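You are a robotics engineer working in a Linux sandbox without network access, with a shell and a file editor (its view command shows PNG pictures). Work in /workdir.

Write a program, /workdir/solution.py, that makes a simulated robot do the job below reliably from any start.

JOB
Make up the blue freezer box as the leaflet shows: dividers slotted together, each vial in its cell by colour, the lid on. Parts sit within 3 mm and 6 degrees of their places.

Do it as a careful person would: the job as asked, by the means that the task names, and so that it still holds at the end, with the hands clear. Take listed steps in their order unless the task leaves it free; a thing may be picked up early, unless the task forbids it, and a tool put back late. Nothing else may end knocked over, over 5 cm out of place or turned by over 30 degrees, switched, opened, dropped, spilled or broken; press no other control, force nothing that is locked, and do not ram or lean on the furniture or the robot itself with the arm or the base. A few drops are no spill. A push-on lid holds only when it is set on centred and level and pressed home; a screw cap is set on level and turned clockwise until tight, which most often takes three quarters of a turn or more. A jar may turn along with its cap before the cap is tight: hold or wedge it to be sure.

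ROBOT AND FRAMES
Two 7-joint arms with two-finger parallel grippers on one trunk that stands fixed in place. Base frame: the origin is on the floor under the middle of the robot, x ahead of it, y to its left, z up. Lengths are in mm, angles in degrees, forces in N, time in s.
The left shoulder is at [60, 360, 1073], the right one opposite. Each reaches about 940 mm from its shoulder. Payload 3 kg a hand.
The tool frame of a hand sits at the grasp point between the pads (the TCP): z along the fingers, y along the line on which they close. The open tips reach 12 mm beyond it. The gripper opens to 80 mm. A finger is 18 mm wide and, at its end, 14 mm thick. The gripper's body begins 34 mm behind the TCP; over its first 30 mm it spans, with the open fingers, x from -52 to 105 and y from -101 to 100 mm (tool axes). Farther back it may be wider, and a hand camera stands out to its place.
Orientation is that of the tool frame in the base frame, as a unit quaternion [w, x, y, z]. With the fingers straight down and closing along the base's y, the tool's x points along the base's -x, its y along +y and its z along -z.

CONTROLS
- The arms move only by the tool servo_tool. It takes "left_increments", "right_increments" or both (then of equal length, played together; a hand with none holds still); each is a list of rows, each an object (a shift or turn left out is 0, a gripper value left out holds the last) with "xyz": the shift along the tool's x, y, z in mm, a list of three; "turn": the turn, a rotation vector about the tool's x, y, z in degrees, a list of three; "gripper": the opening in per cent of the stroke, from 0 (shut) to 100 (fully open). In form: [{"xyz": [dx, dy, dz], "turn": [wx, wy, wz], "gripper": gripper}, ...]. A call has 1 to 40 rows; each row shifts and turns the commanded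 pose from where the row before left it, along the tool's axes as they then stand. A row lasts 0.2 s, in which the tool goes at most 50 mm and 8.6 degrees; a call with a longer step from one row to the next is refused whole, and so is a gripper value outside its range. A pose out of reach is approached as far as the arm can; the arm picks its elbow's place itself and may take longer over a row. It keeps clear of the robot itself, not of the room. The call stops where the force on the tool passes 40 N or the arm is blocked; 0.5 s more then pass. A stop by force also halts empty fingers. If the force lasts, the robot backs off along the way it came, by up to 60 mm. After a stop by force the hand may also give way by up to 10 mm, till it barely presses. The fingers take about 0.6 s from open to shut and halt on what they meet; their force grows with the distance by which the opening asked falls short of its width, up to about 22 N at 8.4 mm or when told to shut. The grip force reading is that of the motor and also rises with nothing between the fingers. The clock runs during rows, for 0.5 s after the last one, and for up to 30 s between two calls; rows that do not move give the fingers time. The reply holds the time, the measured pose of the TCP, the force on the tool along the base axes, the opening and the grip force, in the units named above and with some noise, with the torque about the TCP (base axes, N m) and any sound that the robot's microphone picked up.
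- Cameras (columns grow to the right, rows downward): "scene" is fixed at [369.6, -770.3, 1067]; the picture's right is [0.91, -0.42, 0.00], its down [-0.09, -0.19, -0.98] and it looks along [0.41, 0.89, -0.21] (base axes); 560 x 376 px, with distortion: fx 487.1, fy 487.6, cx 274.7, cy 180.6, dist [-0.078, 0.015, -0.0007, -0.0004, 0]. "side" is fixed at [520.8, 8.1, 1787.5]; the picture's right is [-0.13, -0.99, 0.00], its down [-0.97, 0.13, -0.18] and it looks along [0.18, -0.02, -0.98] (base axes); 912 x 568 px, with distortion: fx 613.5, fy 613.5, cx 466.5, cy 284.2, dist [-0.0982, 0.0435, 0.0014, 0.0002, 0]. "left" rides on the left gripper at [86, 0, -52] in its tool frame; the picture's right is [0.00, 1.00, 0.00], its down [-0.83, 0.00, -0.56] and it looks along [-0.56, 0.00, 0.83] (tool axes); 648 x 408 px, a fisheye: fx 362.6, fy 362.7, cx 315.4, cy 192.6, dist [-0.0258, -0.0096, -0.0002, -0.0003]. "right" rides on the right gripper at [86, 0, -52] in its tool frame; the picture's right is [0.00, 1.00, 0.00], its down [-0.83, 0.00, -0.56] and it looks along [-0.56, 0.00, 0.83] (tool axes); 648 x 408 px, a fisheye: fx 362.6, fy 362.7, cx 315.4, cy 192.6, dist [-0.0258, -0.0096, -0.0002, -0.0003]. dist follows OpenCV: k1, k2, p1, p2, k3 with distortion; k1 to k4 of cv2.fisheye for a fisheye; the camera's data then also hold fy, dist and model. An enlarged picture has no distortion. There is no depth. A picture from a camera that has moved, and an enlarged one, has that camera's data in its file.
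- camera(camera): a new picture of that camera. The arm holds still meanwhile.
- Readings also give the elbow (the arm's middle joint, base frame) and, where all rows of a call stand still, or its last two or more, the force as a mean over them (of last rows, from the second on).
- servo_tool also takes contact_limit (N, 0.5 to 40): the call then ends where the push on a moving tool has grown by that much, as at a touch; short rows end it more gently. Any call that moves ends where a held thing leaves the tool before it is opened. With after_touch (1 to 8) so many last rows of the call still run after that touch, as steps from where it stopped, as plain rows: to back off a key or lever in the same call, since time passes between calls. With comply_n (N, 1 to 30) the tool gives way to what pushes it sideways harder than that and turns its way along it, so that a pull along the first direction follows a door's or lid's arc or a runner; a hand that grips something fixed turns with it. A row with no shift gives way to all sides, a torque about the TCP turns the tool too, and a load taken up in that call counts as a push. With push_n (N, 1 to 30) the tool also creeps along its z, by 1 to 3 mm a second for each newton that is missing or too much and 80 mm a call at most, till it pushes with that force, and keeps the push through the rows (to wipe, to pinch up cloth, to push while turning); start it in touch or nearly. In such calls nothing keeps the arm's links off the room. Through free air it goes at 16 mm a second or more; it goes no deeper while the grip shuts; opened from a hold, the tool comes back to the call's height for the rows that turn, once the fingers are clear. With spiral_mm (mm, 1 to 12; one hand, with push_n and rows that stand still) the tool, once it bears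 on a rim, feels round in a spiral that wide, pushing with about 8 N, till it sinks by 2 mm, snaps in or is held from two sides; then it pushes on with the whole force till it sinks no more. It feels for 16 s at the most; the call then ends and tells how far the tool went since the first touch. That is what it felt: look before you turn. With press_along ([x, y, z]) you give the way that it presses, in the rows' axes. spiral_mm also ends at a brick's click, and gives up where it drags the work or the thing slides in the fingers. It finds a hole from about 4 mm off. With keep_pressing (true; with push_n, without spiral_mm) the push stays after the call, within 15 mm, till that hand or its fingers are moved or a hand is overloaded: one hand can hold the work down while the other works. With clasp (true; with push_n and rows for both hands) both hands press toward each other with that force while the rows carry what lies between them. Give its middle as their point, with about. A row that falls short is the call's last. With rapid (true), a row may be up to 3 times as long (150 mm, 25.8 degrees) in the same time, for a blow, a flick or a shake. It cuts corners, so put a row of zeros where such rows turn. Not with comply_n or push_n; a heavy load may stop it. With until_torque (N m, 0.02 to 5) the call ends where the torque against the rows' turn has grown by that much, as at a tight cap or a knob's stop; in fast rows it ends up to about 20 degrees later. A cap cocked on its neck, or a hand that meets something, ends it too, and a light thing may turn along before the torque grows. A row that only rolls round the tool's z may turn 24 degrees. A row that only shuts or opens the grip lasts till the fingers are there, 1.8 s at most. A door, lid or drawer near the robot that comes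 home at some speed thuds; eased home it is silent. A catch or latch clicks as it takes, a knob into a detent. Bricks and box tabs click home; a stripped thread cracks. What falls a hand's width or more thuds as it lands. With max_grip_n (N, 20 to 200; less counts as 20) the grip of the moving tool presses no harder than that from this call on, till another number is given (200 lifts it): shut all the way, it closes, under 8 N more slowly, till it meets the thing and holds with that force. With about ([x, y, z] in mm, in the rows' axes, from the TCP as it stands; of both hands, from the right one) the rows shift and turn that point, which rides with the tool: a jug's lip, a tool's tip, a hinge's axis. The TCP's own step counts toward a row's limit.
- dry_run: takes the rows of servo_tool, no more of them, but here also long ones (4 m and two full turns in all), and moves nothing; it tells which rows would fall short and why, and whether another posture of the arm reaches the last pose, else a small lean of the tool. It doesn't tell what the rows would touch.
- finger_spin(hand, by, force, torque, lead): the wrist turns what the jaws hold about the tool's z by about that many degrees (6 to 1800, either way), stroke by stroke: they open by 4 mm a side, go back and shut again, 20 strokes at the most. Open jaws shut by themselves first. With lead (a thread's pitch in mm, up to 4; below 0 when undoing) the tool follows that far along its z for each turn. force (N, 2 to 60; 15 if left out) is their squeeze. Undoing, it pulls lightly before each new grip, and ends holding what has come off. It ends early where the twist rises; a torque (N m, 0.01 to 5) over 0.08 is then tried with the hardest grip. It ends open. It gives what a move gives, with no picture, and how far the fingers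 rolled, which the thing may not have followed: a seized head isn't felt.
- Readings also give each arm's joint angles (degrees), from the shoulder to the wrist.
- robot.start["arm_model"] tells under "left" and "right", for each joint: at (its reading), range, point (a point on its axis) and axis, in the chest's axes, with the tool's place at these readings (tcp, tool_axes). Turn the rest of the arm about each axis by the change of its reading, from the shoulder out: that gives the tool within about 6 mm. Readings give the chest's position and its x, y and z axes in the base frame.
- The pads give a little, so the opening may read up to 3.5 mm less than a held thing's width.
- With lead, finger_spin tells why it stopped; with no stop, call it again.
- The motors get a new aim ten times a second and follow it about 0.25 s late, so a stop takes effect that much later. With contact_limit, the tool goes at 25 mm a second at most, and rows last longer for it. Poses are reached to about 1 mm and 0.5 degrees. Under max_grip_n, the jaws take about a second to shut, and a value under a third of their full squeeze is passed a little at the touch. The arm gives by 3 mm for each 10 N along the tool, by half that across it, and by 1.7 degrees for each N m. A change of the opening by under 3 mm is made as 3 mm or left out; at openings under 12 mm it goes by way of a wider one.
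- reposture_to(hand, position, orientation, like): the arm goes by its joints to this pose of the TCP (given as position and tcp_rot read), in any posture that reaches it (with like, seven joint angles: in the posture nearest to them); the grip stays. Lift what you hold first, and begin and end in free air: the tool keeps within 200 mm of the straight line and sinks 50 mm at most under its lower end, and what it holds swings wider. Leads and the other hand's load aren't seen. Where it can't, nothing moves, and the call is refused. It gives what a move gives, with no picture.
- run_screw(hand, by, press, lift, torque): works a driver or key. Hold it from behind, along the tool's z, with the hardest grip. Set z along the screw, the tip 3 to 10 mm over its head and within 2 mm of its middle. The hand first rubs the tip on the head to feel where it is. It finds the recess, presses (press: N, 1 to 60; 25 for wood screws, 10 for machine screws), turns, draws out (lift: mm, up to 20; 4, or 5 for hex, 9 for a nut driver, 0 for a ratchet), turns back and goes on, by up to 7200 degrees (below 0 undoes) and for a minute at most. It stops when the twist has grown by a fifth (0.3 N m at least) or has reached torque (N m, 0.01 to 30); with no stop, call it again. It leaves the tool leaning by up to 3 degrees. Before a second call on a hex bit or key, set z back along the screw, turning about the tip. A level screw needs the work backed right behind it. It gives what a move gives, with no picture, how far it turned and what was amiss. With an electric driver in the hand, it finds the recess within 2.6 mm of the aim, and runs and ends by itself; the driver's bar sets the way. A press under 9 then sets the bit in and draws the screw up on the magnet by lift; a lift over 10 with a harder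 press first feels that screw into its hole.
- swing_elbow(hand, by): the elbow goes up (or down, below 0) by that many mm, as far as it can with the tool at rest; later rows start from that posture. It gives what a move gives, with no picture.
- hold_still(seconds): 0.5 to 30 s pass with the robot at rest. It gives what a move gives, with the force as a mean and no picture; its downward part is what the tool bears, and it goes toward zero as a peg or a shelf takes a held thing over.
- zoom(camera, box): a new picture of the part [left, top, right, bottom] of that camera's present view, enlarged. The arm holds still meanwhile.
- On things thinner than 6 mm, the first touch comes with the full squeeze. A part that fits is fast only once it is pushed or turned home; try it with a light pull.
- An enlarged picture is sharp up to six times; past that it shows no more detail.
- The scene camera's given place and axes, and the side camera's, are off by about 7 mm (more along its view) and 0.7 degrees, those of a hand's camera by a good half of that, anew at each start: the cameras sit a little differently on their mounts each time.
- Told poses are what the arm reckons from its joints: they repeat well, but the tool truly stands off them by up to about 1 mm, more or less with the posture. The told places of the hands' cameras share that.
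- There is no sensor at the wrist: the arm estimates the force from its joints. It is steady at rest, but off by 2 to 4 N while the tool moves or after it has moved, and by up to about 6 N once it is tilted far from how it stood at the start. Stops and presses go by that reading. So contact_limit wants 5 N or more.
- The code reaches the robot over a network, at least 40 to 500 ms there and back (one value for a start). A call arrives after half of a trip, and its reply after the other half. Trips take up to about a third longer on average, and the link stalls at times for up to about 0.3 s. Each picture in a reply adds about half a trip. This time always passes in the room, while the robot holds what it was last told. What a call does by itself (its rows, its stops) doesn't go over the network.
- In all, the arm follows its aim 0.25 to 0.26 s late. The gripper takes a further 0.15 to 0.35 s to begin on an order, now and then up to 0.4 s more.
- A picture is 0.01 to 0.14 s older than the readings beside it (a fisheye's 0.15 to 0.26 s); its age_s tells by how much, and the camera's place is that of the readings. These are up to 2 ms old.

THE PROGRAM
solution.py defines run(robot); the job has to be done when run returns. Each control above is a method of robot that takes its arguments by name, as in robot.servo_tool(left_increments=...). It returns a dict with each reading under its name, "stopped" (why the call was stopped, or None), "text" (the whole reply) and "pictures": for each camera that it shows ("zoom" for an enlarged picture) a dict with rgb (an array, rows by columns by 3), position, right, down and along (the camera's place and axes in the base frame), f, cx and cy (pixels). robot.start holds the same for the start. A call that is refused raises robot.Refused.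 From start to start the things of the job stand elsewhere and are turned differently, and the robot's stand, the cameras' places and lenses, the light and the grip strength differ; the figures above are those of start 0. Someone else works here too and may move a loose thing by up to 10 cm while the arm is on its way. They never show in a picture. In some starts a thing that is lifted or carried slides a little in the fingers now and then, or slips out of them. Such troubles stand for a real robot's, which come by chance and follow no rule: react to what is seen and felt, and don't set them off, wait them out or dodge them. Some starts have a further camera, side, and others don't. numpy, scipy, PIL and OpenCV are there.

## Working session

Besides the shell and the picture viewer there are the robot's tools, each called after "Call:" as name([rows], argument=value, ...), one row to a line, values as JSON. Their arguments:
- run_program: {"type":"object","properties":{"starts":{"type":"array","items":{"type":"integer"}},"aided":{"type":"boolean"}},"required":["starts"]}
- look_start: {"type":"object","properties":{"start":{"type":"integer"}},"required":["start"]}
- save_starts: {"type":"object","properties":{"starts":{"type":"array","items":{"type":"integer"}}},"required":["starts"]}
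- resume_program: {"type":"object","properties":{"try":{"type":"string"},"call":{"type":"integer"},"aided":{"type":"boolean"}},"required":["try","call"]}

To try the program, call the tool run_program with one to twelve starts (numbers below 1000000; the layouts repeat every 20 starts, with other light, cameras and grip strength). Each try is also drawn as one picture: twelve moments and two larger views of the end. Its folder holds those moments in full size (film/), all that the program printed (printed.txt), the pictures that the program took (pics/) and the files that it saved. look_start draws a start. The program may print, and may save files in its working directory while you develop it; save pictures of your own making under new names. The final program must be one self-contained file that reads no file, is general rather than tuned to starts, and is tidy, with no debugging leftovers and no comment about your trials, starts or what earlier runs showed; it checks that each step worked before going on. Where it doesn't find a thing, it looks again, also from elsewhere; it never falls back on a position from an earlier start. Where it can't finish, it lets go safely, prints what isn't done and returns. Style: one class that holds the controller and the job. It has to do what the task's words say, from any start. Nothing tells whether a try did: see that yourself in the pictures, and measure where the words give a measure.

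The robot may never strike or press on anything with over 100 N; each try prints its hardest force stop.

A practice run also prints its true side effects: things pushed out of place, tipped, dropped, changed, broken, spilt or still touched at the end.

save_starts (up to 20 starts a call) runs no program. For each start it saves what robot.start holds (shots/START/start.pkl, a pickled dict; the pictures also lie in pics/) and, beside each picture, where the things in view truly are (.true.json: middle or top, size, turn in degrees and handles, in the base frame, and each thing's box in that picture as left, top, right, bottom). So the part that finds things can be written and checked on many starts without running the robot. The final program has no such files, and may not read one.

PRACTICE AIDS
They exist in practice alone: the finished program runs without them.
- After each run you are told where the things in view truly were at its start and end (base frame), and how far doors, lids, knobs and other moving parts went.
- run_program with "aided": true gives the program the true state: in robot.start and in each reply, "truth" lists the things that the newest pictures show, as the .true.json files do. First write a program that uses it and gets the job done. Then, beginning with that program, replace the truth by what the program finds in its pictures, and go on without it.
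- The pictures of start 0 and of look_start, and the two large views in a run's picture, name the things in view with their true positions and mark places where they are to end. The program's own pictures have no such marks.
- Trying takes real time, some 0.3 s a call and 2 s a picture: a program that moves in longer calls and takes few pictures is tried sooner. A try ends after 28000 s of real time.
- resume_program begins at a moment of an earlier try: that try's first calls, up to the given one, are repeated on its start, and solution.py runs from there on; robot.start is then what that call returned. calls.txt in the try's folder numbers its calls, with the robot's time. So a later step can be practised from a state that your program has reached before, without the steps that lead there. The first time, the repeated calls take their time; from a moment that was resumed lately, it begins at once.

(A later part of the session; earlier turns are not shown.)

```bash
cd /workdir; cat src/a_core.py
```

```text
"""Make up the blue freezer box: long dividers, short dividers, vials, lid.

Every part has a small edge model that is fitted to the pictures of the hand
cameras. Over the box, the carrying hand and the free hand both look at the
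part and the box, so each part is aimed by where it truly hangs in the fingers.
Lengths are in mm, angles in degrees; a pose is a 4 x 4 matrix in the base frame.
"""
import collections
import functools
import itertools
import math
from types import SimpleNamespace

import cv2
import numpy as np
from numpy.linalg import inv, norm
from scipy.optimize import least_squares
from scipy.spatial.transform import Rotation

HANDS = ("left", "right")
OTHER = {"left": "right", "right": "left"}


# ---------------------------------------------------------------- frames

def frame(position=(0, 0, 0), turn=(0, 0, 0)):
    pose = np.eye(4)
    pose[:3, :3] = cv2.Rodrigues(np.radians(np.asarray(turn, float)))[0]
    pose[:3, 3] = position
    return pose


def spin(angle):
    return frame(turn=(0, 0, angle))


def raised(pose, height):
    return frame((0, 0, height)) @ pose


def moved(pose, points):
    return np.asarray(points, float) @ pose[:3, :3].T + pose[:3, 3]


def turn_of(pose):
    return Rotation.from_matrix(pose[:3, :3]).as_rotvec(degrees=True)


def share_of(step, share):
    return frame(step[:3, 3] * share, turn_of(step) * share)


def yaw_of(pose):
    return math.degrees(math.atan2(pose[1, 0], pose[0, 0]))


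def lean_of(pose):
    return math.degrees(math.acos(np.clip(pose[2, 2], -1, 1)))


def level(pose):
    return frame(pose[:3, 3], (0, 0, yaw_of(pose)))


def along(axis, position):
    """A pose whose z is the axis and whose y is level."""
    lean = math.degrees(math.atan2(math.hypot(axis[0], axis[1]), axis[2]))
    heading = math.degrees(math.atan2(axis[1], axis[0]))
    return frame(position, (0, 0, heading)) @ frame(turn=(0, lean, 0))


# ---------------------------------------------------------------- the kit
# A thing's x is its length, its z is up and its origin lies in its underside
# (the box's on its inner floor).

PITCH = 22.5
BOX_FLOOR = 22.0
BOX_SHOULDER = 16.0
BOX_RIM = 30.0
BOARD_TOP = 10.0
DIVIDER_HEIGHT = 40.0
DIVIDER_THICKNESS = 2.5
VIAL_HEIGHT = 62.0
VIAL_RADIUS = 8.0
CAP_HEIGHT = 14.0
CAP_RADIUS = 8.65
LID_HEIGHT = 52.0
HANDLE_TOP = 66.0

# The leaflet's view from above, as cells to the right of and beyond the middle one.
PATTERN = {(0, 0): "green", (-1, 1): "red", (1, 1): "purple", (-2, 0): "yellow",
           (2, 0): "yellow", (-1, -1): "purple", (1, -1): "red"}
HOLDERS = (("long divider", 0, 32), ("long divider", 0, 70),
           ("short divider", 45, -50), ("short divider", -45, -50),
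           ("short divider", 45, -10), ("short divider", -45, -10))
HUES = {"red": (0, 14), "yellow": (49, 14), "green": (140, 22),
        "purple": (277, 24), "blue": (220, 17)}


def pieces(lines, longest=9.0):
    """Cuts lines into short pieces, as an array n x 2 x 3."""
    out = []
    for start, end in np.asarray(lines, float):
        marks = np.linspace(start, end, 1 + math.ceil(norm(end - start) / longest))
        out += zip(marks[:-1], marks[1:])
    return np.array(out).reshape(-1, 2, 3)


def outline(half_x, half_y, z, x=0, y=0, corner=3):
    a, b = half_x - corner, half_y - corner
    return ([[(x - a, y + s * half_y, z), (x + a, y + s * half_y, z)] for s in (-1, 1)]
            + [[(x + s * half_x, y - b, z), (x + s * half_x, y + b, z)] for s in (-1, 1)])


def uprights(half_x, half_y, low, high):
    return [[(x, y, low), (x, y, high)] for x in (-half_x, half_x) for y in (-half_y, half_y)]


def cuboid(half_x, half_y, low, high, x=0, y=0):
    return [(x - half_x, y - half_y, low), (x + half_x, y + half_y, high)]


def shape(lines, solids, middle, rough=(), clear=(), longest=9.0):
    """Rough lines serve the search only; clear solids hide nothing."""
    every = np.array(list(solids) + list(clear), float)
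    return SimpleNamespace(
        edges=pieces(lines, longest), rough=pieces(rough), middle=np.array([0, 0, middle], float),
        opaque=np.array(solids, float), solids=every,
        corners=np.array(list(itertools.product(*zip(every[:, 0].min(0), every[:, 1].max(0))))))


def divider_shape(half, slots, slots_up):
    def z(height):
        return height if slots_up else DIVIDER_HEIGHT - height

    thick = DIVIDER_THICKNESS / 2
    ends = [-half] + [s + side for s in slots for side in (-1.65, 1.65)] + [half]
    flat = [((-half + 2, z(0)), (half - 2, z(0)))]
    solids = [cuboid(half, thick, *sorted((z(0), z(19.5))))]
    for left, right in zip(ends[::2], ends[1::2]):
        flat.append(((left + 2, z(40)), (right - 2, z(40))))
        flat += [((x, z(2 if abs(x) == half else 21)), (x, z(36.5))) for x in (left, right)]
        solids.append(cuboid((right - left) / 2, thick, *sorted((z(19.5), z(40))),
                             (left + right) / 2))
    lines = [[(x, y, height) for x, height in line] for line in flat for y in (-thick, thick)]
    return shape(lines, solids, 30)


def kit_shapes():
    walls = ([cuboid(58.25, 1.1, 0, BOX_RIM, 0, y) for y in (-34.65, 34.65)]
             + [cuboid(1.1, 35.75, 0, BOX_RIM, x, 0) for x in (-57.15, 57.15)])
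    holders = [(60 if kind == "long divider" else 37.5, 6, x, y) for kind, x, y in HOLDERS]
    return {
        "box": shape(
            outline(58.25, 35.75, BOX_RIM) + outline(56.05, 33.55, BOX_RIM)
            + outline(55.25, 32.75, BOX_RIM - 0.8) + outline(61.5, 39, BOX_SHOULDER - 0.2),
            walls + [cuboid(61.5, 39, 0, BOX_SHOULDER - 0.2), cuboid(75.75, 55.6, -BOX_FLOOR, 6)],
            BOX_RIM, rough=outline(75.75, 55.6, 6) + outline(62, 39.5, 6)),
        "long divider": divider_shape(54.7, PITCH * np.arange(-1.5, 2), True),
        "short divider": divider_shape(32.2, PITCH * np.arange(-0.5, 1), False),
        "vial": shape([], [cuboid(7.5, 7.5, 0, VIAL_HEIGHT)], VIAL_HEIGHT - CAP_HEIGHT / 2),
        "lid": shape(
            outline(61.5, 39, LID_HEIGHT) + outline(61.5, 39, 0) + uprights(61.5, 39, 3, 49)
            + 2 * (outline(21.6, 5.6, HANDLE_TOP - 0.4, corner=1.5)
                   + outline(21.6, 5.6, LID_HEIGHT + 0.4, corner=1.5)
                   + uprights(21.6, 5.6, LID_HEIGHT + 2, HANDLE_TOP - 2)),
            [cuboid(21.6, 5.6, LID_HEIGHT, HANDLE_TOP - 0.4)], 59,
            clear=[cuboid(61.5, 39, 0, LID_HEIGHT)]),
        "divider board": shape(
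            outline(95, 90, BOARD_TOP)
            + [line for a, b, x, y in holders for line in outline(a, b, 22, x, y)],
            [cuboid(95, 90, 0, BOARD_TOP)] + [cuboid(a, b, 0, 22, x, y) for a, b, x, y in holders],
            BOARD_TOP, longest=15),
        "vial board": shape(
            outline(85, 100, BOARD_TOP) + outline(76, 33, 30, 0, -47),
            [cuboid(85, 100, 0, BOARD_TOP), cuboid(76, 33, 0, 30, 0, -47)], BOARD_TOP, longest=15),
        "leaflet": shape(outline(210, 148.5, 0), [cuboid(210, 148.5, -10, 0)], 0, longest=25),
    }


SHAPES = kit_shapes()
DIVIDERS = ("long divider", "short divider")
PARTS = DIVIDERS + ("vial", "lid")


def thing(kind, pose, colour=None):
    return SimpleNamespace(kind=kind, pose=pose, colour=colour, shape=SHAPES[kind])


def without(items, *apart):
    return [item for item in items if all(item is not other for other in apart)]


def name_of(item):
    return f"{item.colour} vial" if item.kind == "vial" else item.kind


def twins_of(kind):
    """The turns after which a part looks the same."""
    return [spin(angle) for angle in range(0, 360, 15 if kind == "vial" else 180)]


def middle_of(item):
    return moved(item.pose, item.shape.middle)


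def vial_edges(eye):
    """The outline of a vial as it shows from a point in its own frame."""
    heading, away = math.atan2(eye[1], eye[0]), math.hypot(eye[0], eye[1])
    neck = VIAL_HEIGHT - CAP_HEIGHT

    def point(radius, angle, z):
        return radius * math.cos(heading + angle), radius * math.sin(heading + angle), z

    lines = []
    for radius, low, high in ((VIAL_RADIUS, 1.5, neck), (CAP_RADIUS, neck, VIAL_HEIGHT)):
        side = math.acos(min(1.0, radius / away))
        top = high - 1
        if high == neck and eye[2] > neck:
            top -= 3.5 * (eye[2] - neck) / away
        if top > low + 3:
            lines += [[point(radius, s * side, low + 1), point(radius, s * side, top)]
                      for s in (-1, 1)]
    for radius, z, whole in ((VIAL_RADIUS, 0, eye[2] < 0), (CAP_RADIUS, neck, False),
                             (CAP_RADIUS, VIAL_HEIGHT, eye[2] > VIAL_HEIGHT)):
        if z == 0 and away < 0.25 * eye[2]:
            continue
        angles = np.radians(np.arange(-180, 181, 30) if whole else np.arange(-75, 76, 30))
        lines += [[point(1.02 * radius, a, z), point(1.02 * radius, b, z)]
                  for a, b in zip(angles[:-1], angles[1:])]
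    return pieces(lines, 7.0)


# ---------------------------------------------------------------- the hand
# In the tool frame.

STROKE = 80.0
PLAY = 10.0
FINGERS_DOWN = frame(turn=(0, 180, 0))
PAD_CORNERS = [(-9, 0, 9), (-6, 0, 12), (6, 0, 12), (9, 0, 9)]
CAMERA = frame((86, 0, -52), (0, -34.2, 0)) @ spin(90)


def finger_solids(opening):
    parts = ((9, 0, 14, -5.5, 9), (6, 0, 14, 9, 12), (9.5, 8, 18, -9, -5.5),
             (10, 10, 21.5, -15, -9), (11, 10, 25.5, -36, -15))
    return [cuboid(x, (outer - inner) / 2, low, high, 0, s * (opening + inner + outer) / 2)
            for x, inner, outer, low, high in parts for s in (-1, 1)]


PALM_SOLIDS = [cuboid(17, 101, -40, -34), cuboid(23, 101, -128, -40), cuboid(44, 44, -210, -105),
               cuboid(12, 17, -84, -46, -42), cuboid(5, 16, -85, -49, 93),
               cuboid(12, 16, -78, -58, 93), cuboid(19, 16, -73, -65, 92),
               cuboid(25, 6, -100, -72, 50)]
HAND_BALLS = np.array([(0, y, z, 36) for y in (-75, -25, 25, 75) for z in (-60, -103)]
                      + [(0, y, -12, 24) for y in (-42, -14, 14, 42)]
                      + [(85, 0, -68, 30), (-35, 0, -65, 30), (45, 0, -88, 22), (0, 0, -150, 50)])
LINK_RADIUS = 62.0


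def surface_points(solids, spacing):
    points = []
    for low, high in np.asarray(solids, float):
        axes = [np.linspace(a, b, 1 + math.ceil((b - a) / spacing)) for a, b in zip(low, high)]
        grid = np.stack(np.meshgrid(*axes), -1).reshape(-1, 3)
        points.append(grid[((grid == low) | (grid == high)).any(1)])
    return np.vstack(points)


PALM_POINTS = surface_points(PALM_SOLIDS, 11.0)
SHUT_FINGER_POINTS = surface_points(finger_solids(0.01), 4.0)


@functools.cache
def hand_points(*openings):
    return np.vstack([PALM_POINTS] + [SHUT_FINGER_POINTS + np.sign(SHUT_FINGER_POINTS)
                                      * (0, opening / 2, 0) for opening in openings])


def hand_solids(opening):
    return np.array(finger_solids(opening) + PALM_SOLIDS)


def beyond(over):
    return (norm(np.maximum(over, 0), axis=-1) + np.minimum(over.max(-1), 0)).min(1)


def outside(points, solids):
    return beyond(np.maximum(solids[:, 0] - points[:, None], points[:, None] - solids[:, 1]))


def distances(points, item):
    """How far each point lies outside of the thing; below zero inside."""
    local = moved(inv(item.pose), points)
    if item.kind != "vial":
        return outside(local, item.shape.solids)
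    return beyond(np.stack([np.hypot(local[:, 0], local[:, 1]) - CAP_RADIUS,
                            np.abs(local[:, 2] - VIAL_HEIGHT / 2) - VIAL_HEIGHT / 2], -1)[:, None])


def clearance(points, things, bench, radii=0.0, enough=15.0):
    """The least distance from balls at the points to the things and the bench, up to enough."""
    radii = np.broadcast_to(radii, len(points))
    least, reach = min(enough, (points[:, 2] - radii).min() - bench), enough + radii.max()
    for item in things:
        corners = moved(item.pose, item.shape.corners)
        near = ((points > corners.min(0) - reach) & (points < corners.max(0) + reach)).all(1)
        if near.any():
            least = min(least, (distances(points[near], item) - radii[near]).min())
    return least


def grasp_at(place, depth, tilt, width, cost, pinch=False):
    """A hold whose pads, tilted in their plane, reach that deep below the place's x-y plane."""
    tool = frame(turn=(0, tilt, 0)) @ FINGERS_DOWN
    tips = -moved(tool, PAD_CORNERS)[:, 2].min()
    return SimpleNamespace(pose=place @ raised(tool, tips - depth), width=width, pinch=pinch,
                           cost=cost + abs(tilt) / 15)


def divider_grasps(kind):
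    """By its faces from any edge, or, to take it up when it lies flat, pinched by two edges."""
    half = SHAPES[kind].solids[0, 1, 0]
    tabs = PITCH * np.arange(-(half // PITCH), half // PITCH + 1)
    rims = [(frame((x, 0, z), (0, turn, 0)), cost + abs(x) / 15) for x in tabs
            for z, turn, cost in ((DIVIDER_HEIGHT, 0, 0), (0, 180, 5))]
    rims += [(frame((s * half, 0, DIVIDER_HEIGHT / 2), (0, s * 90, 0)), 5) for s in (-1, 1)]
    spans = [(x, DIVIDER_HEIGHT / 2, 0, DIVIDER_HEIGHT) for x in tabs]
    spans += [(0, z, 90, 2 * half) for z in (10, 20, 30) if 2 * half + PLAY < STROKE]
    return ([grasp_at(rim, 12, tilt, DIVIDER_THICKNESS, cost)
             for rim, cost in rims for tilt in range(-60, 61, 15)]
            + [grasp_at(frame((x, 0, z), (90, 0, 0)) @ spin(turn + flip), DIVIDER_THICKNESS / 2,
                        tilt, width, 7 + abs(tilt) / 8, pinch=True)
               for x, z, turn, width in spans for flip in (0, 180) for tilt in (-24, -12, 0, 12, 24)])


def vial_grasps():
    """Round the cap from above, or from one side, so that the pads clear what it lies on."""
    cap = frame(SHAPES["vial"].middle)
    return ([grasp_at(cap, 7.5, tilt, 2 * CAP_RADIUS, 0) for tilt in range(-45, 46, 15)]
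            + [grasp_at(frame((0, 0, z), (0, s * 90, 0)), 5.2, -s * tilt, 2 * radius, cost)
               for z, radius, cost in ((cap[2, 3], CAP_RADIUS, 1), (35, VIAL_RADIUS, 2),
                                       (18, VIAL_RADIUS, 3))
               for s in (-1, 1) for tilt in (-15, 0, 15, 30, 37.5, 45, 52.5, 60)])


def lid_grasps():
    return [grasp_at(frame((0, 0, HANDLE_TOP), (0, 0, turn)), 12.5, tilt, width, cost)
            for turn, width, cost in ((0, 12, 0), (90, 44, 1)) for tilt in range(-60, 61, 15)]


def usable(kind, grasps):
    return sorted((grasp for grasp in grasps
                   if distances(moved(grasp.pose, PALM_POINTS), thing(kind, np.eye(4))).min() > 4),
                  key=lambda grasp: grasp.cost)


GRASPS = {kind: usable(kind, grasps) for kind, grasps in zip(
    PARTS, [*map(divider_grasps, DIVIDERS), vial_grasps(), lid_grasps()])}


# ---------------------------------------------------------------- pictures

def make_view(picture):
    told = np.eye(4)
    u, _, vt = np.linalg.svd(np.array([picture["right"], picture["down"], picture["along"]]).T)
    told[:3, :3], told[:3, 3] = u @ vt, picture["position"]
    rgb = np.ascontiguousarray(picture["rgb"][..., :3])
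    return SimpleNamespace(
< truncated lines 370-471 >
...e thing, as an array n x 2 x 6."""
    points = edges.mean(1)
    here = project(view, moved(item.pose, points))
    return np.stack([project(view, moved(nudged(item, step), points)) - here
                     for step in 0.1 * np.eye(6)], -1) / 0.1


def search(views, item, others, spread):
    """Shifts the thing, within the spread, to where most of its edges meet image edges."""
    scans = []
    for view in views:
        edges = visible_edges(view, item, others, rough=True)
        if len(edges):
            gain = slopes(view, item, edges) * spread
            reach = min(90.0, 3 + 1.2 * np.percentile(norm(gain, axis=(1, 2)), 80))
            found = scan(view, moved(item.pose, edges), reach)
            scans.append((np.einsum("ni,nik->nk", found.normal, gain), found.strength))
    if not scans:
        return
    swing = np.maximum(np.sqrt((np.vstack([gain for gain, _ in scans]) ** 2).mean(0)), 0.5)
    random = np.random.default_rng(0)
    steps = np.vstack([np.zeros(6), random.normal(0, 0.5, (12000, 6))])
    for blur, keep in ((max(2.0, swing.max() / 8), 60), (max(1.5, swing.max() / 16), 25),
                       (1.3, 10), (0.9, 5), (0.9, 1)):
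        score = -0.01 * (steps ** 2).sum(1)
        count = sum(len(gain) for gain, _ in scans)
        for gain, strength in scans:
            wide, width = strength.copy(), strength.shape[1]
            for k in range(1, min(width, int(5 * blur))):
                fade = math.exp(-0.5 * (0.5 * k / blur) ** 2)
                wide[:, k:] = np.maximum(wide[:, k:], fade * strength[:, :-k])
                wide[:, :-k] = np.maximum(wide[:, :-k], fade * strength[:, k:])
            wide[:, [0, -1]] = 0
            index = np.clip(np.rint(2 * steps @ gain.T).astype(int) + width // 2, 0, width - 1)
            score += wide[np.arange(len(gain)), index].sum(1) / count
        best = steps[np.argsort(-score)[:keep]]
        jitter = random.normal(0, 1, (4000 // keep, keep, 6)) * np.minimum(0.7 * blur / swing, 0.4)
        steps = np.vstack([best, (best + jitter * random.random((4000 // keep, keep, 1)))
                           .reshape(-1, 6)])
    item.pose = nudged(item, best[0] * spread)


def match(view, item, others, reach):
    """The image edge that lies nearest to each visible piece."""
    edges = visible_edges(view, item, others)
    if not len(edges):
        return None
    found = scan(view, moved(item.pose, edges), reach)
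    pick = (found.strength * np.exp(-2 * (found.offsets / reach) ** 2)).argmax(1)
    rows = np.arange(len(edges))
    offset = found.exact[rows, pick].clip(-reach, reach)
    pixels = project(view, moved(item.pose, edges.mean(1))) + found.normal * offset[:, None]
    return SimpleNamespace(view=view, edges=edges, normal=found.normal, offset=offset,
                           pixels=pixels, strength=found.strength[rows, pick])


def fit(views, item, things, spread):
    """Fits the thing's pose to the views and tells the share of its edges that show there.

    The spread is how far it may be off along and about its own axes.
    """
    spread = np.asarray(spread, float)
    others = without(things, item)
    start = item.pose
    search(views, item, others, spread)
    search(views, item, others, np.minimum(spread, 0.5 + spread / 4))
    for reach in (3, 2, 2, 2):
        matches = [m for m in (match(view, item, others, reach) for view in views) if m]
        if not matches:
            return 0.0
        gain = np.vstack([np.einsum("ni,nik->nk", m.normal, slopes(m.view, item, m.edges))
                          for m in matches])
        offset = np.concatenate([m.offset for m in matches])
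        strength = np.concatenate([m.strength for m in matches])
        gone = inv(start) @ item.pose
        gone = np.r_[moved(gone, item.shape.middle) - item.shape.middle, turn_of(gone)]
        step, hold = np.zeros(6), (2 / spread) ** 2
        for _ in range(4):
            weight = strength / (1 + ((offset - gain @ step) / 0.7) ** 2)
            step = np.linalg.solve(gain.T * weight @ gain + np.diag(hold),
                                   gain.T @ (weight * offset) - hold * gone)
        item.pose = nudged(item, step)
    agree = np.minimum(2 * strength, 1) * np.exp(-0.5 * (offset - gain @ step) ** 2)
    return agree.sum() / max(len(agree), 12)


def solve_mount(matches, box):
    """The box's pose and the camera's seat on the hand that explain all matches best."""
    def poses(guess):
        return level(box) @ frame(guess[:3], (0, 0, guess[3])), frame(guess[4:7], guess[7:])

    def errors(guess):
        pose, mount = poses(guess)
        out = [guess[4:] / (2, 2, 2, 0.5, 0.5, 0.5)]
        for m in matches:
            remount(m.view, mount)
            miss = ((project(m.view, moved(pose, m.edges.mean(1))) - m.pixels) * m.normal).sum(1)
            out.append(0.25 * m.strength * miss)
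        return np.concatenate(out)

    return poses(least_squares(errors, np.zeros(10), loss="soft_l1", f_scale=0.5).x)


def colour_mask(rgb, colour):
    hue, saturation, value = cv2.split(cv2.cvtColor(
        cv2.GaussianBlur(rgb, (0, 0), 0.8).astype(np.float32) / 255, cv2.COLOR_RGB2HSV))
    middle, width = HUES[colour]
    strong = (saturation > 0.66) & (value > 0.12)
    if colour != "blue":
        strong |= saturation * value > 0.38
    return strong & (np.abs((hue - middle + 180) % 360 - 180) < width)


def tinted(views, item, others):
    """Whether a vial's cap or the lid's handle has its colour in each view that sees it."""
    point, votes = middle_of(item)[None], []
    for view in views:
        pixel = project(view, point)
        if inside(view, pixel)[0] and not hidden(view, point, others)[0]:
            column, row = np.rint(pixel[0]).astype(int)
            patch = colour_mask(view.rgb, item.colour)[row - 2:row + 3, column - 2:column + 3]
            votes.append(patch.mean() > 0.3)
    return 2 * sum(votes) >= len(votes)


def blobs(view, colour):
    """Patches of a colour, each with its outline, its ray and its solid angle."""
    mask = cv2.morphologyEx(colour_mask(view.rgb, colour).astype(np.uint8), cv2.MORPH_OPEN,
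                            np.ones((3, 3), np.uint8))
    out = []
    for contour in cv2.findContours(mask, cv2.RETR_EXTERNAL, cv2.CHAIN_APPROX_NONE)[0]:
        moments = cv2.moments(cv2.convexHull(contour))
        if moments["m00"] >= 12:
            centre = np.array([moments["m10"], moments["m01"]]) / moments["m00"]
            ray, right, below = rays(view, centre + np.array([(0, 0), (1, 0), (0, 1)]))
            area = (moments["m00"] + len(contour) / 2) * norm(np.cross(right - ray, below - ray))
            out.append(SimpleNamespace(view=view, contour=contour[:, 0], ray=ray, area=area))
    return out


def spots(views, colour, areas, miss):
    """Places where patches of a colour and of a size in square mm agree between views."""
    patches = [patch for view in views for patch in blobs(view, colour)]

    def crossing(group):
        across = [np.eye(3) - np.outer(p.ray, p.ray) for p in group]
        return np.linalg.solve(sum(across) + 1e-9 * np.eye(3),
                               sum(a @ p.view.pose[:3, 3] for a, p in zip(across, group)))

    def error(patch, point):
        way = point - patch.view.pose[:3, 3]
        sized = way @ patch.ray > 0 and areas[0] < patch.area * (way @ way) < areas[1]
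        return norm(np.cross(way, patch.ray)) if sized else np.inf

    found = []
    for pair in itertools.combinations(patches, 2):
        if pair[0].view is pair[1].view or pair[0].ray @ pair[1].ray > 0.99:
            continue
        point = crossing(pair)
        if max(error(patch, point) for patch in pair) < miss:
            nearest = [min((p for p in patches if p.view is view), default=None,
                           key=lambda p: error(p, point)) for view in views]
            group = [p for p in nearest if p and error(p, point) < 1.5 * miss]
            point = crossing(group)
            found.append(SimpleNamespace(point=point, patches=group, rank=sum(
                max(0.0, 1 - error(p, point) / (3 * miss)) for p in group)))
    return sorted(found, key=lambda spot: -spot.rank)


def distinct(found):
    """Drops the spots that rest on patches which better spots have used."""
    used, out = set(), []
    for spot in found:
        if sum(id(patch) not in used for patch in spot.patches) >= 2:
            used.update(map(id, spot.patches))
            out.append(spot)
    return out


def long_way(spot):
    """The heading of the longer side of a spot's outline seen from above."""
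    sides = []
    for patch in spot.patches:
        flat = on_plane(patch.view, patch.contour, spot.point[2])[:, :2].astype(np.float32)
        _, (width, height), angle = cv2.minAreaRect(flat)
        sides.append(np.exp(2j * math.radians(angle if width > height else angle + 90)))
    return math.degrees(np.angle(sum(sides))) / 2


def warmth(rgb):
    return (rgb[..., 0] - rgb[..., 2]) / (rgb[..., 0] + rgb[..., 2] + 40) / 0.08


def whiteness(rgb):
    white = rgb.min(-1) / np.percentile(rgb.min(-1), 97)
    return np.maximum(white, 0.75) / 0.1


def face_guesses(views, half, feature, start, reach, count):
    """Poses of a rectangle that has more of the feature than its margin all round.

    They lie within the reach of the start, as shifts in x and y and a turn about the vertical.
    """
    rim = pieces(outline(*half, 0), max(half) / 3).mean(1)
    outward = np.sign(rim) * (np.abs(rim) > np.r_[half, 1] - 1e-6)
    bands = np.stack([rim + outward * side * min(half) * share
                      for side in (-1, 1) for share in (0.05, 0.16)]) @ start[:3, :3].T
    maps = [feature(cv2.GaussianBlur(view.rgb.astype(np.float32), (0, 0), 1.2)) for view in views]

    def score(trials):
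        flat = (bands[..., 0] + 1j * bands[..., 1]) * np.exp(
            1j * np.radians(trials[:, 2]))[:, None, None] + (trials @ (1, 1j, 0))[:, None, None]
        points = np.stack(np.broadcast_arrays(flat.real, flat.imag, bands[..., 2]), -1)
        total = 0
        for view, values in zip(views, maps):
            pixels = project(view, points + start[:3, 3])
            column, row = np.moveaxis(np.rint(pixels).clip(0, view.size - 1).astype(int), -1, 0)
            value = values[row, column]
            total += ((value[:, :2] - value[:, 2:]).clip(-1, 1).mean(1)
                      * inside(view, pixels).all(1)).mean(1)
        return total

    random = np.random.default_rng(0)
    trials, step = random.uniform(-1, 1, (16000, 3)) * reach, np.array([0.1, 0.1, 6]) * (*half, 1)
    for keep in (200, 100, 100):
        scores = np.concatenate([score(part) for part in np.array_split(trials, 8)])
        trials = best = trials[np.argsort(-scores)[:keep]]
        trials = np.vstack([best] + [best + random.normal(0, step, best.shape) for _ in range(12)])
        step = step / 2
    guesses = []
    for trial in best:
        if all(norm((trial - other) / (0.3 * min(half), 0.3 * min(half), 20)) > 1
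               for other in guesses):
            guesses.append(trial)
    return [frame(start[:3, 3] + (x, y, 0), (0, 0, turn)) @ frame(turn=turn_of(start))
            for x, y, turn in guesses[:count]]


# ---------------------------------------------------------------- the arm

def make_arm(model, chest):
    axes = np.array(model["axis"], float)
    tool = np.eye(4)
    u, _, vt = np.linalg.svd(np.array(model["tool_axes"]).T)
    tool[:3, :3], tool[:3, 3] = u @ vt, model["tcp"]
    return SimpleNamespace(
        at=np.array(model["at"]), limits=np.array(model["range"]), chest=chest, tool=tool,
        points=np.array(model["point"], float), axes=axes / norm(axes, axis=1, keepdims=True))


def forward(arm, joints):
    """The tool's pose and each joint's point and axis."""
    pose, points, axes = arm.chest, [], []
    for point, axis, angle in zip(arm.points, arm.axes, joints - arm.at):
        points.append(moved(pose, point))
        axes.append(pose[:3, :3] @ axis)
        link = frame(turn=axis * angle)
        link[:3, 3] = point - link[:3, :3] @ point
        pose = pose @ link
    return pose @ arm.tool, np.array(points), np.array(axes)


def stretch(arm, tool):
    """About how far the wrist is from the shoulder at this pose of the tool."""
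    way = moved(arm.chest, arm.points[0]) - (tool[:3, 3] - 207 * tool[:3, 2])
    lengthwise = way @ tool[:3, 2]
    return math.hypot(lengthwise, norm(way - lengthwise * tool[:3, 2]) - 88)


def inverse(arm, tool):
    """Joint angles with the elbow up and room to each limit, or None."""
    way = tool[:3, 3] - moved(arm.chest, arm.points[0])
    heading = math.degrees(math.atan2(way[1], way[0])) * arm.axes[0, 2]
    rest = np.array([heading, 20, 0, 110, 0, 50, 0.0])
    pull = np.array([0.3, 0.05, 1, 0.05, 0.3, 0.05, 0]) ** 2
    low, high = arm.limits[:, 0] + 8, arm.limits[:, 1] - 8
    low[3] = 36
    joints = rest.copy()
    pose, _, axes = forward(arm, joints)
    joints[6] = math.degrees(math.atan2(np.cross(pose[:3, 1], tool[:3, 1]) @ axes[6],
                                        pose[:3, 1] @ tool[:3, 1]))
    for count in range(45):
        pose, points, axes = forward(arm, joints)
        error = np.r_[(tool[:3, 3] - pose[:3, 3]) / 300,
                      cv2.Rodrigues(tool[:3, :3] @ pose[:3, :3].T)[0].ravel()]
        if count > 14 and norm(error) < 5e-4:
            middle = arm.limits[6].mean()
            joints[6] = (joints[6] - middle + 180) % 360 - 180 + middle
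            return joints if low[6] < joints[6] < high[6] else None
        gain = np.vstack([np.cross(axes, pose[:3, 3] - points).T / 300, axes.T])
        weight = pull * (0.02 if count < 14 else 0)
        step = np.linalg.solve(gain.T @ gain + np.diag(weight + 5e-4),
                               gain.T @ error + weight * np.radians(rest - joints))
        joints += np.degrees(step) * min(1, 0.4 / (np.abs(step).max() + 1e-9))
        joints[:6] = joints[:6].clip(low[:6], high[:6])
    return None


def arm_balls(arm, joints):
    """The centres and radii of balls that wrap the arm and the hand."""
    tool, points, _ = forward(arm, joints)
    links = np.vstack([np.linspace(points[0], points[3], 4), np.linspace(points[3], points[4], 7),
                       np.linspace(points[4], points[6], 3)])
    return (np.vstack([links, moved(tool, HAND_BALLS[:, :3])]),
            np.r_[np.full(len(links), LINK_RADIUS), HAND_BALLS[:, 3]])


def links_of(balls):
    centres, radii = balls
    return centres[radii == LINK_RADIUS], radii[radii == LINK_RADIUS]


def gap_between(one, other):
    return (norm(one[0][:, None] - other[0], axis=-1) - one[1][:, None] - other[1]).min()


def aiming(target, distance, heading, slant):
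    """The tool pose whose camera looks at the target, slant degrees off straight down."""
    tool = spin(heading) @ frame(turn=(0, 34.2 - slant, 0)) @ FINGERS_DOWN
    camera = tool @ CAMERA
    return frame(target - distance * camera[:3, 2] - camera[:3, 3]) @ tool
```

```bash
cd /workdir; sed -n 360,475p src/a_core.py
```

```text
# ---------------------------------------------------------------- pictures

def make_view(picture):
    told = np.eye(4)
    u, _, vt = np.linalg.svd(np.array([picture["right"], picture["down"], picture["along"]]).T)
    told[:3, :3], told[:3, 3] = u @ vt, picture["position"]
    rgb = np.ascontiguousarray(picture["rgb"][..., :3])
    return SimpleNamespace(
        rgb=rgb, told=told, pose=told, hands=[],
        tones=cv2.GaussianBlur(np.sqrt(rgb.astype(np.float32) + 8), (0, 0), 0.7),
        focal=np.array([picture["f"], picture.get("fy", picture["f"])]),
        centre=np.array([picture["cx"], picture["cy"]]), size=np.array(rgb.shape[1::-1]),
        fisheye=picture["dist"] if picture.get("model") == "fisheye" else None)


def remount(view, mount):
    """Corrects a hand's view for how its camera truly sits."""
    view.pose = view.camera @ mount @ inv(view.camera) @ view.told


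def fisheye_gain(view, angle):
    return 1 + sum(k * angle ** (2 * n + 2) for n, k in enumerate(view.fisheye))


def project(view, points):
    local = (np.asarray(points, float) - view.pose[:3, 3]) @ view.pose[:3, :3]
    if view.fisheye is None:
        scale = 1 / np.maximum(local[..., 2], 1.0)
    else:
        off = np.hypot(local[..., 0], local[..., 1]) + 1e-9
        angle = np.minimum(np.arctan2(off, local[..., 2]), 1.5)
        scale = angle * fisheye_gain(view, angle) / off
    return view.centre + view.focal * local[..., :2] * scale[..., None]


def rays(view, pixels):
    flat = (np.asarray(pixels, float) - view.centre) / view.focal
    off = norm(flat, axis=-1, keepdims=True) + 1e-9
    angle = np.arctan(off)
    if view.fisheye is not None:
        for _ in range(8):
            angle = off / fisheye_gain(view, angle)
    return np.concatenate([flat / off * np.sin(angle), np.cos(angle)], -1) @ view.pose[:3, :3].T


def on_plane(view, pixels, height):
    way = rays(view, pixels)
    return view.pose[:3, 3] + way * (height - view.pose[2, 3]) / np.minimum(way[..., 2:], -0.05)


def inside(view, pixels, margin=2):
    return ((pixels >= margin) & (pixels < view.size - margin)).all(-1)


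def sample(image, pixels):
    grid = pixels.reshape(-1, pixels.shape[-2], 2).astype(np.float32)
    out = cv2.remap(image, grid[..., 0], grid[..., 1], cv2.INTER_CUBIC,
                    borderMode=cv2.BORDER_REPLICATE)
    return out.reshape(pixels.shape[:-1] + image.shape[2:])


def hidden(view, points, things):
    """Which points have a thing or a hand between them and the camera."""
    out = np.zeros(len(points), bool)
    for pose, solids in [(item.pose, item.shape.opaque) for item in things] + view.hands:
        back = inv(pose)
        start = moved(back, points)[:, None]
        way = moved(back, view.pose[:3, 3]) - start + 1e-9
        way *= 1 - 25 / norm(way, axis=-1, keepdims=True)
        a, b = (solids[:, 0] + 0.12 - start) / way, (solids[:, 1] - 0.12 - start) / way
        enter, leave = np.minimum(a, b).max(-1), np.maximum(a, b).min(-1)
        out |= ((enter < leave) & (leave > 0) & (enter < 1)).any(1)
    return out


def visible_edges(view, item, others, rough=False):
    if item.kind == "vial":
        edges = vial_edges(moved(inv(item.pose), view.pose[:3, 3]))
    else:
        edges = np.vstack([item.shape.edges, item.shape.rough]) if rough else item.shape.edges
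        others = others + [item]
    ends = moved(item.pose, edges)
    pixels = project(view, ends)
    keep = inside(view, pixels).all(1) & (norm(pixels[:, 1] - pixels[:, 0], axis=1) > 2)
    return edges[keep & ~hidden(view, ends.reshape(-1, 3), others).reshape(-1, 2).any(1)]


def scan(view, ends, reach):
    """Looks across each piece for image edges, up to reach pixels to both sides."""
    shares = np.linspace(0.06, 0.94, 8)[:, None]
    line = project(view, ends[:, :1] + (ends[:, 1:] - ends[:, :1]) * shares)
    normal = (line[:, -1] - line[:, 0])[:, ::-1] * (-1, 1)
    normal /= norm(normal, axis=1, keepdims=True) + 1e-9
    offsets = 0.5 * np.arange(-2 * math.ceil(reach) - 2, 2 * math.ceil(reach) + 3)
    tones = sample(view.tones, line[:, :, None] + normal[:, None, None] * offsets[:, None]).mean(1)
    slope = norm(tones[:, 2:] - tones[:, :-2], axis=-1)
    before, at, after = slope[:, :-2], slope[:, 1:-1], slope[:, 2:]
    strength = np.where((at > before) & (at >= after), at ** 2 / (at ** 2 + 0.3 ** 2), 0)
    strength *= 0.7 + 0.3 * np.minimum(at / 2, 1)
    exact = offsets[2:-2] + 0.25 * (before - after) / np.minimum(before - 2 * at + after, -1e-6)
    return SimpleNamespace(normal=normal, offsets=offsets[2:-2], exact=exact, strength=strength)


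def nudged(item, step):
    middle = item.shape.middle
    return item.pose @ frame(middle + step[:3], step[3:]) @ frame(-middle)


def slopes(view, item, edges):
    """Pixels that each piece moves for a unit step of the thing, as an array n x 2 x 6."""
    points = edges.mean(1)
    here = project(view, moved(item.pose, points))
    return np.stack([project(view, moved(nudged(item, step), points)) - here
                     for step in 0.1 * np.eye(6)], -1) / 0.1
```

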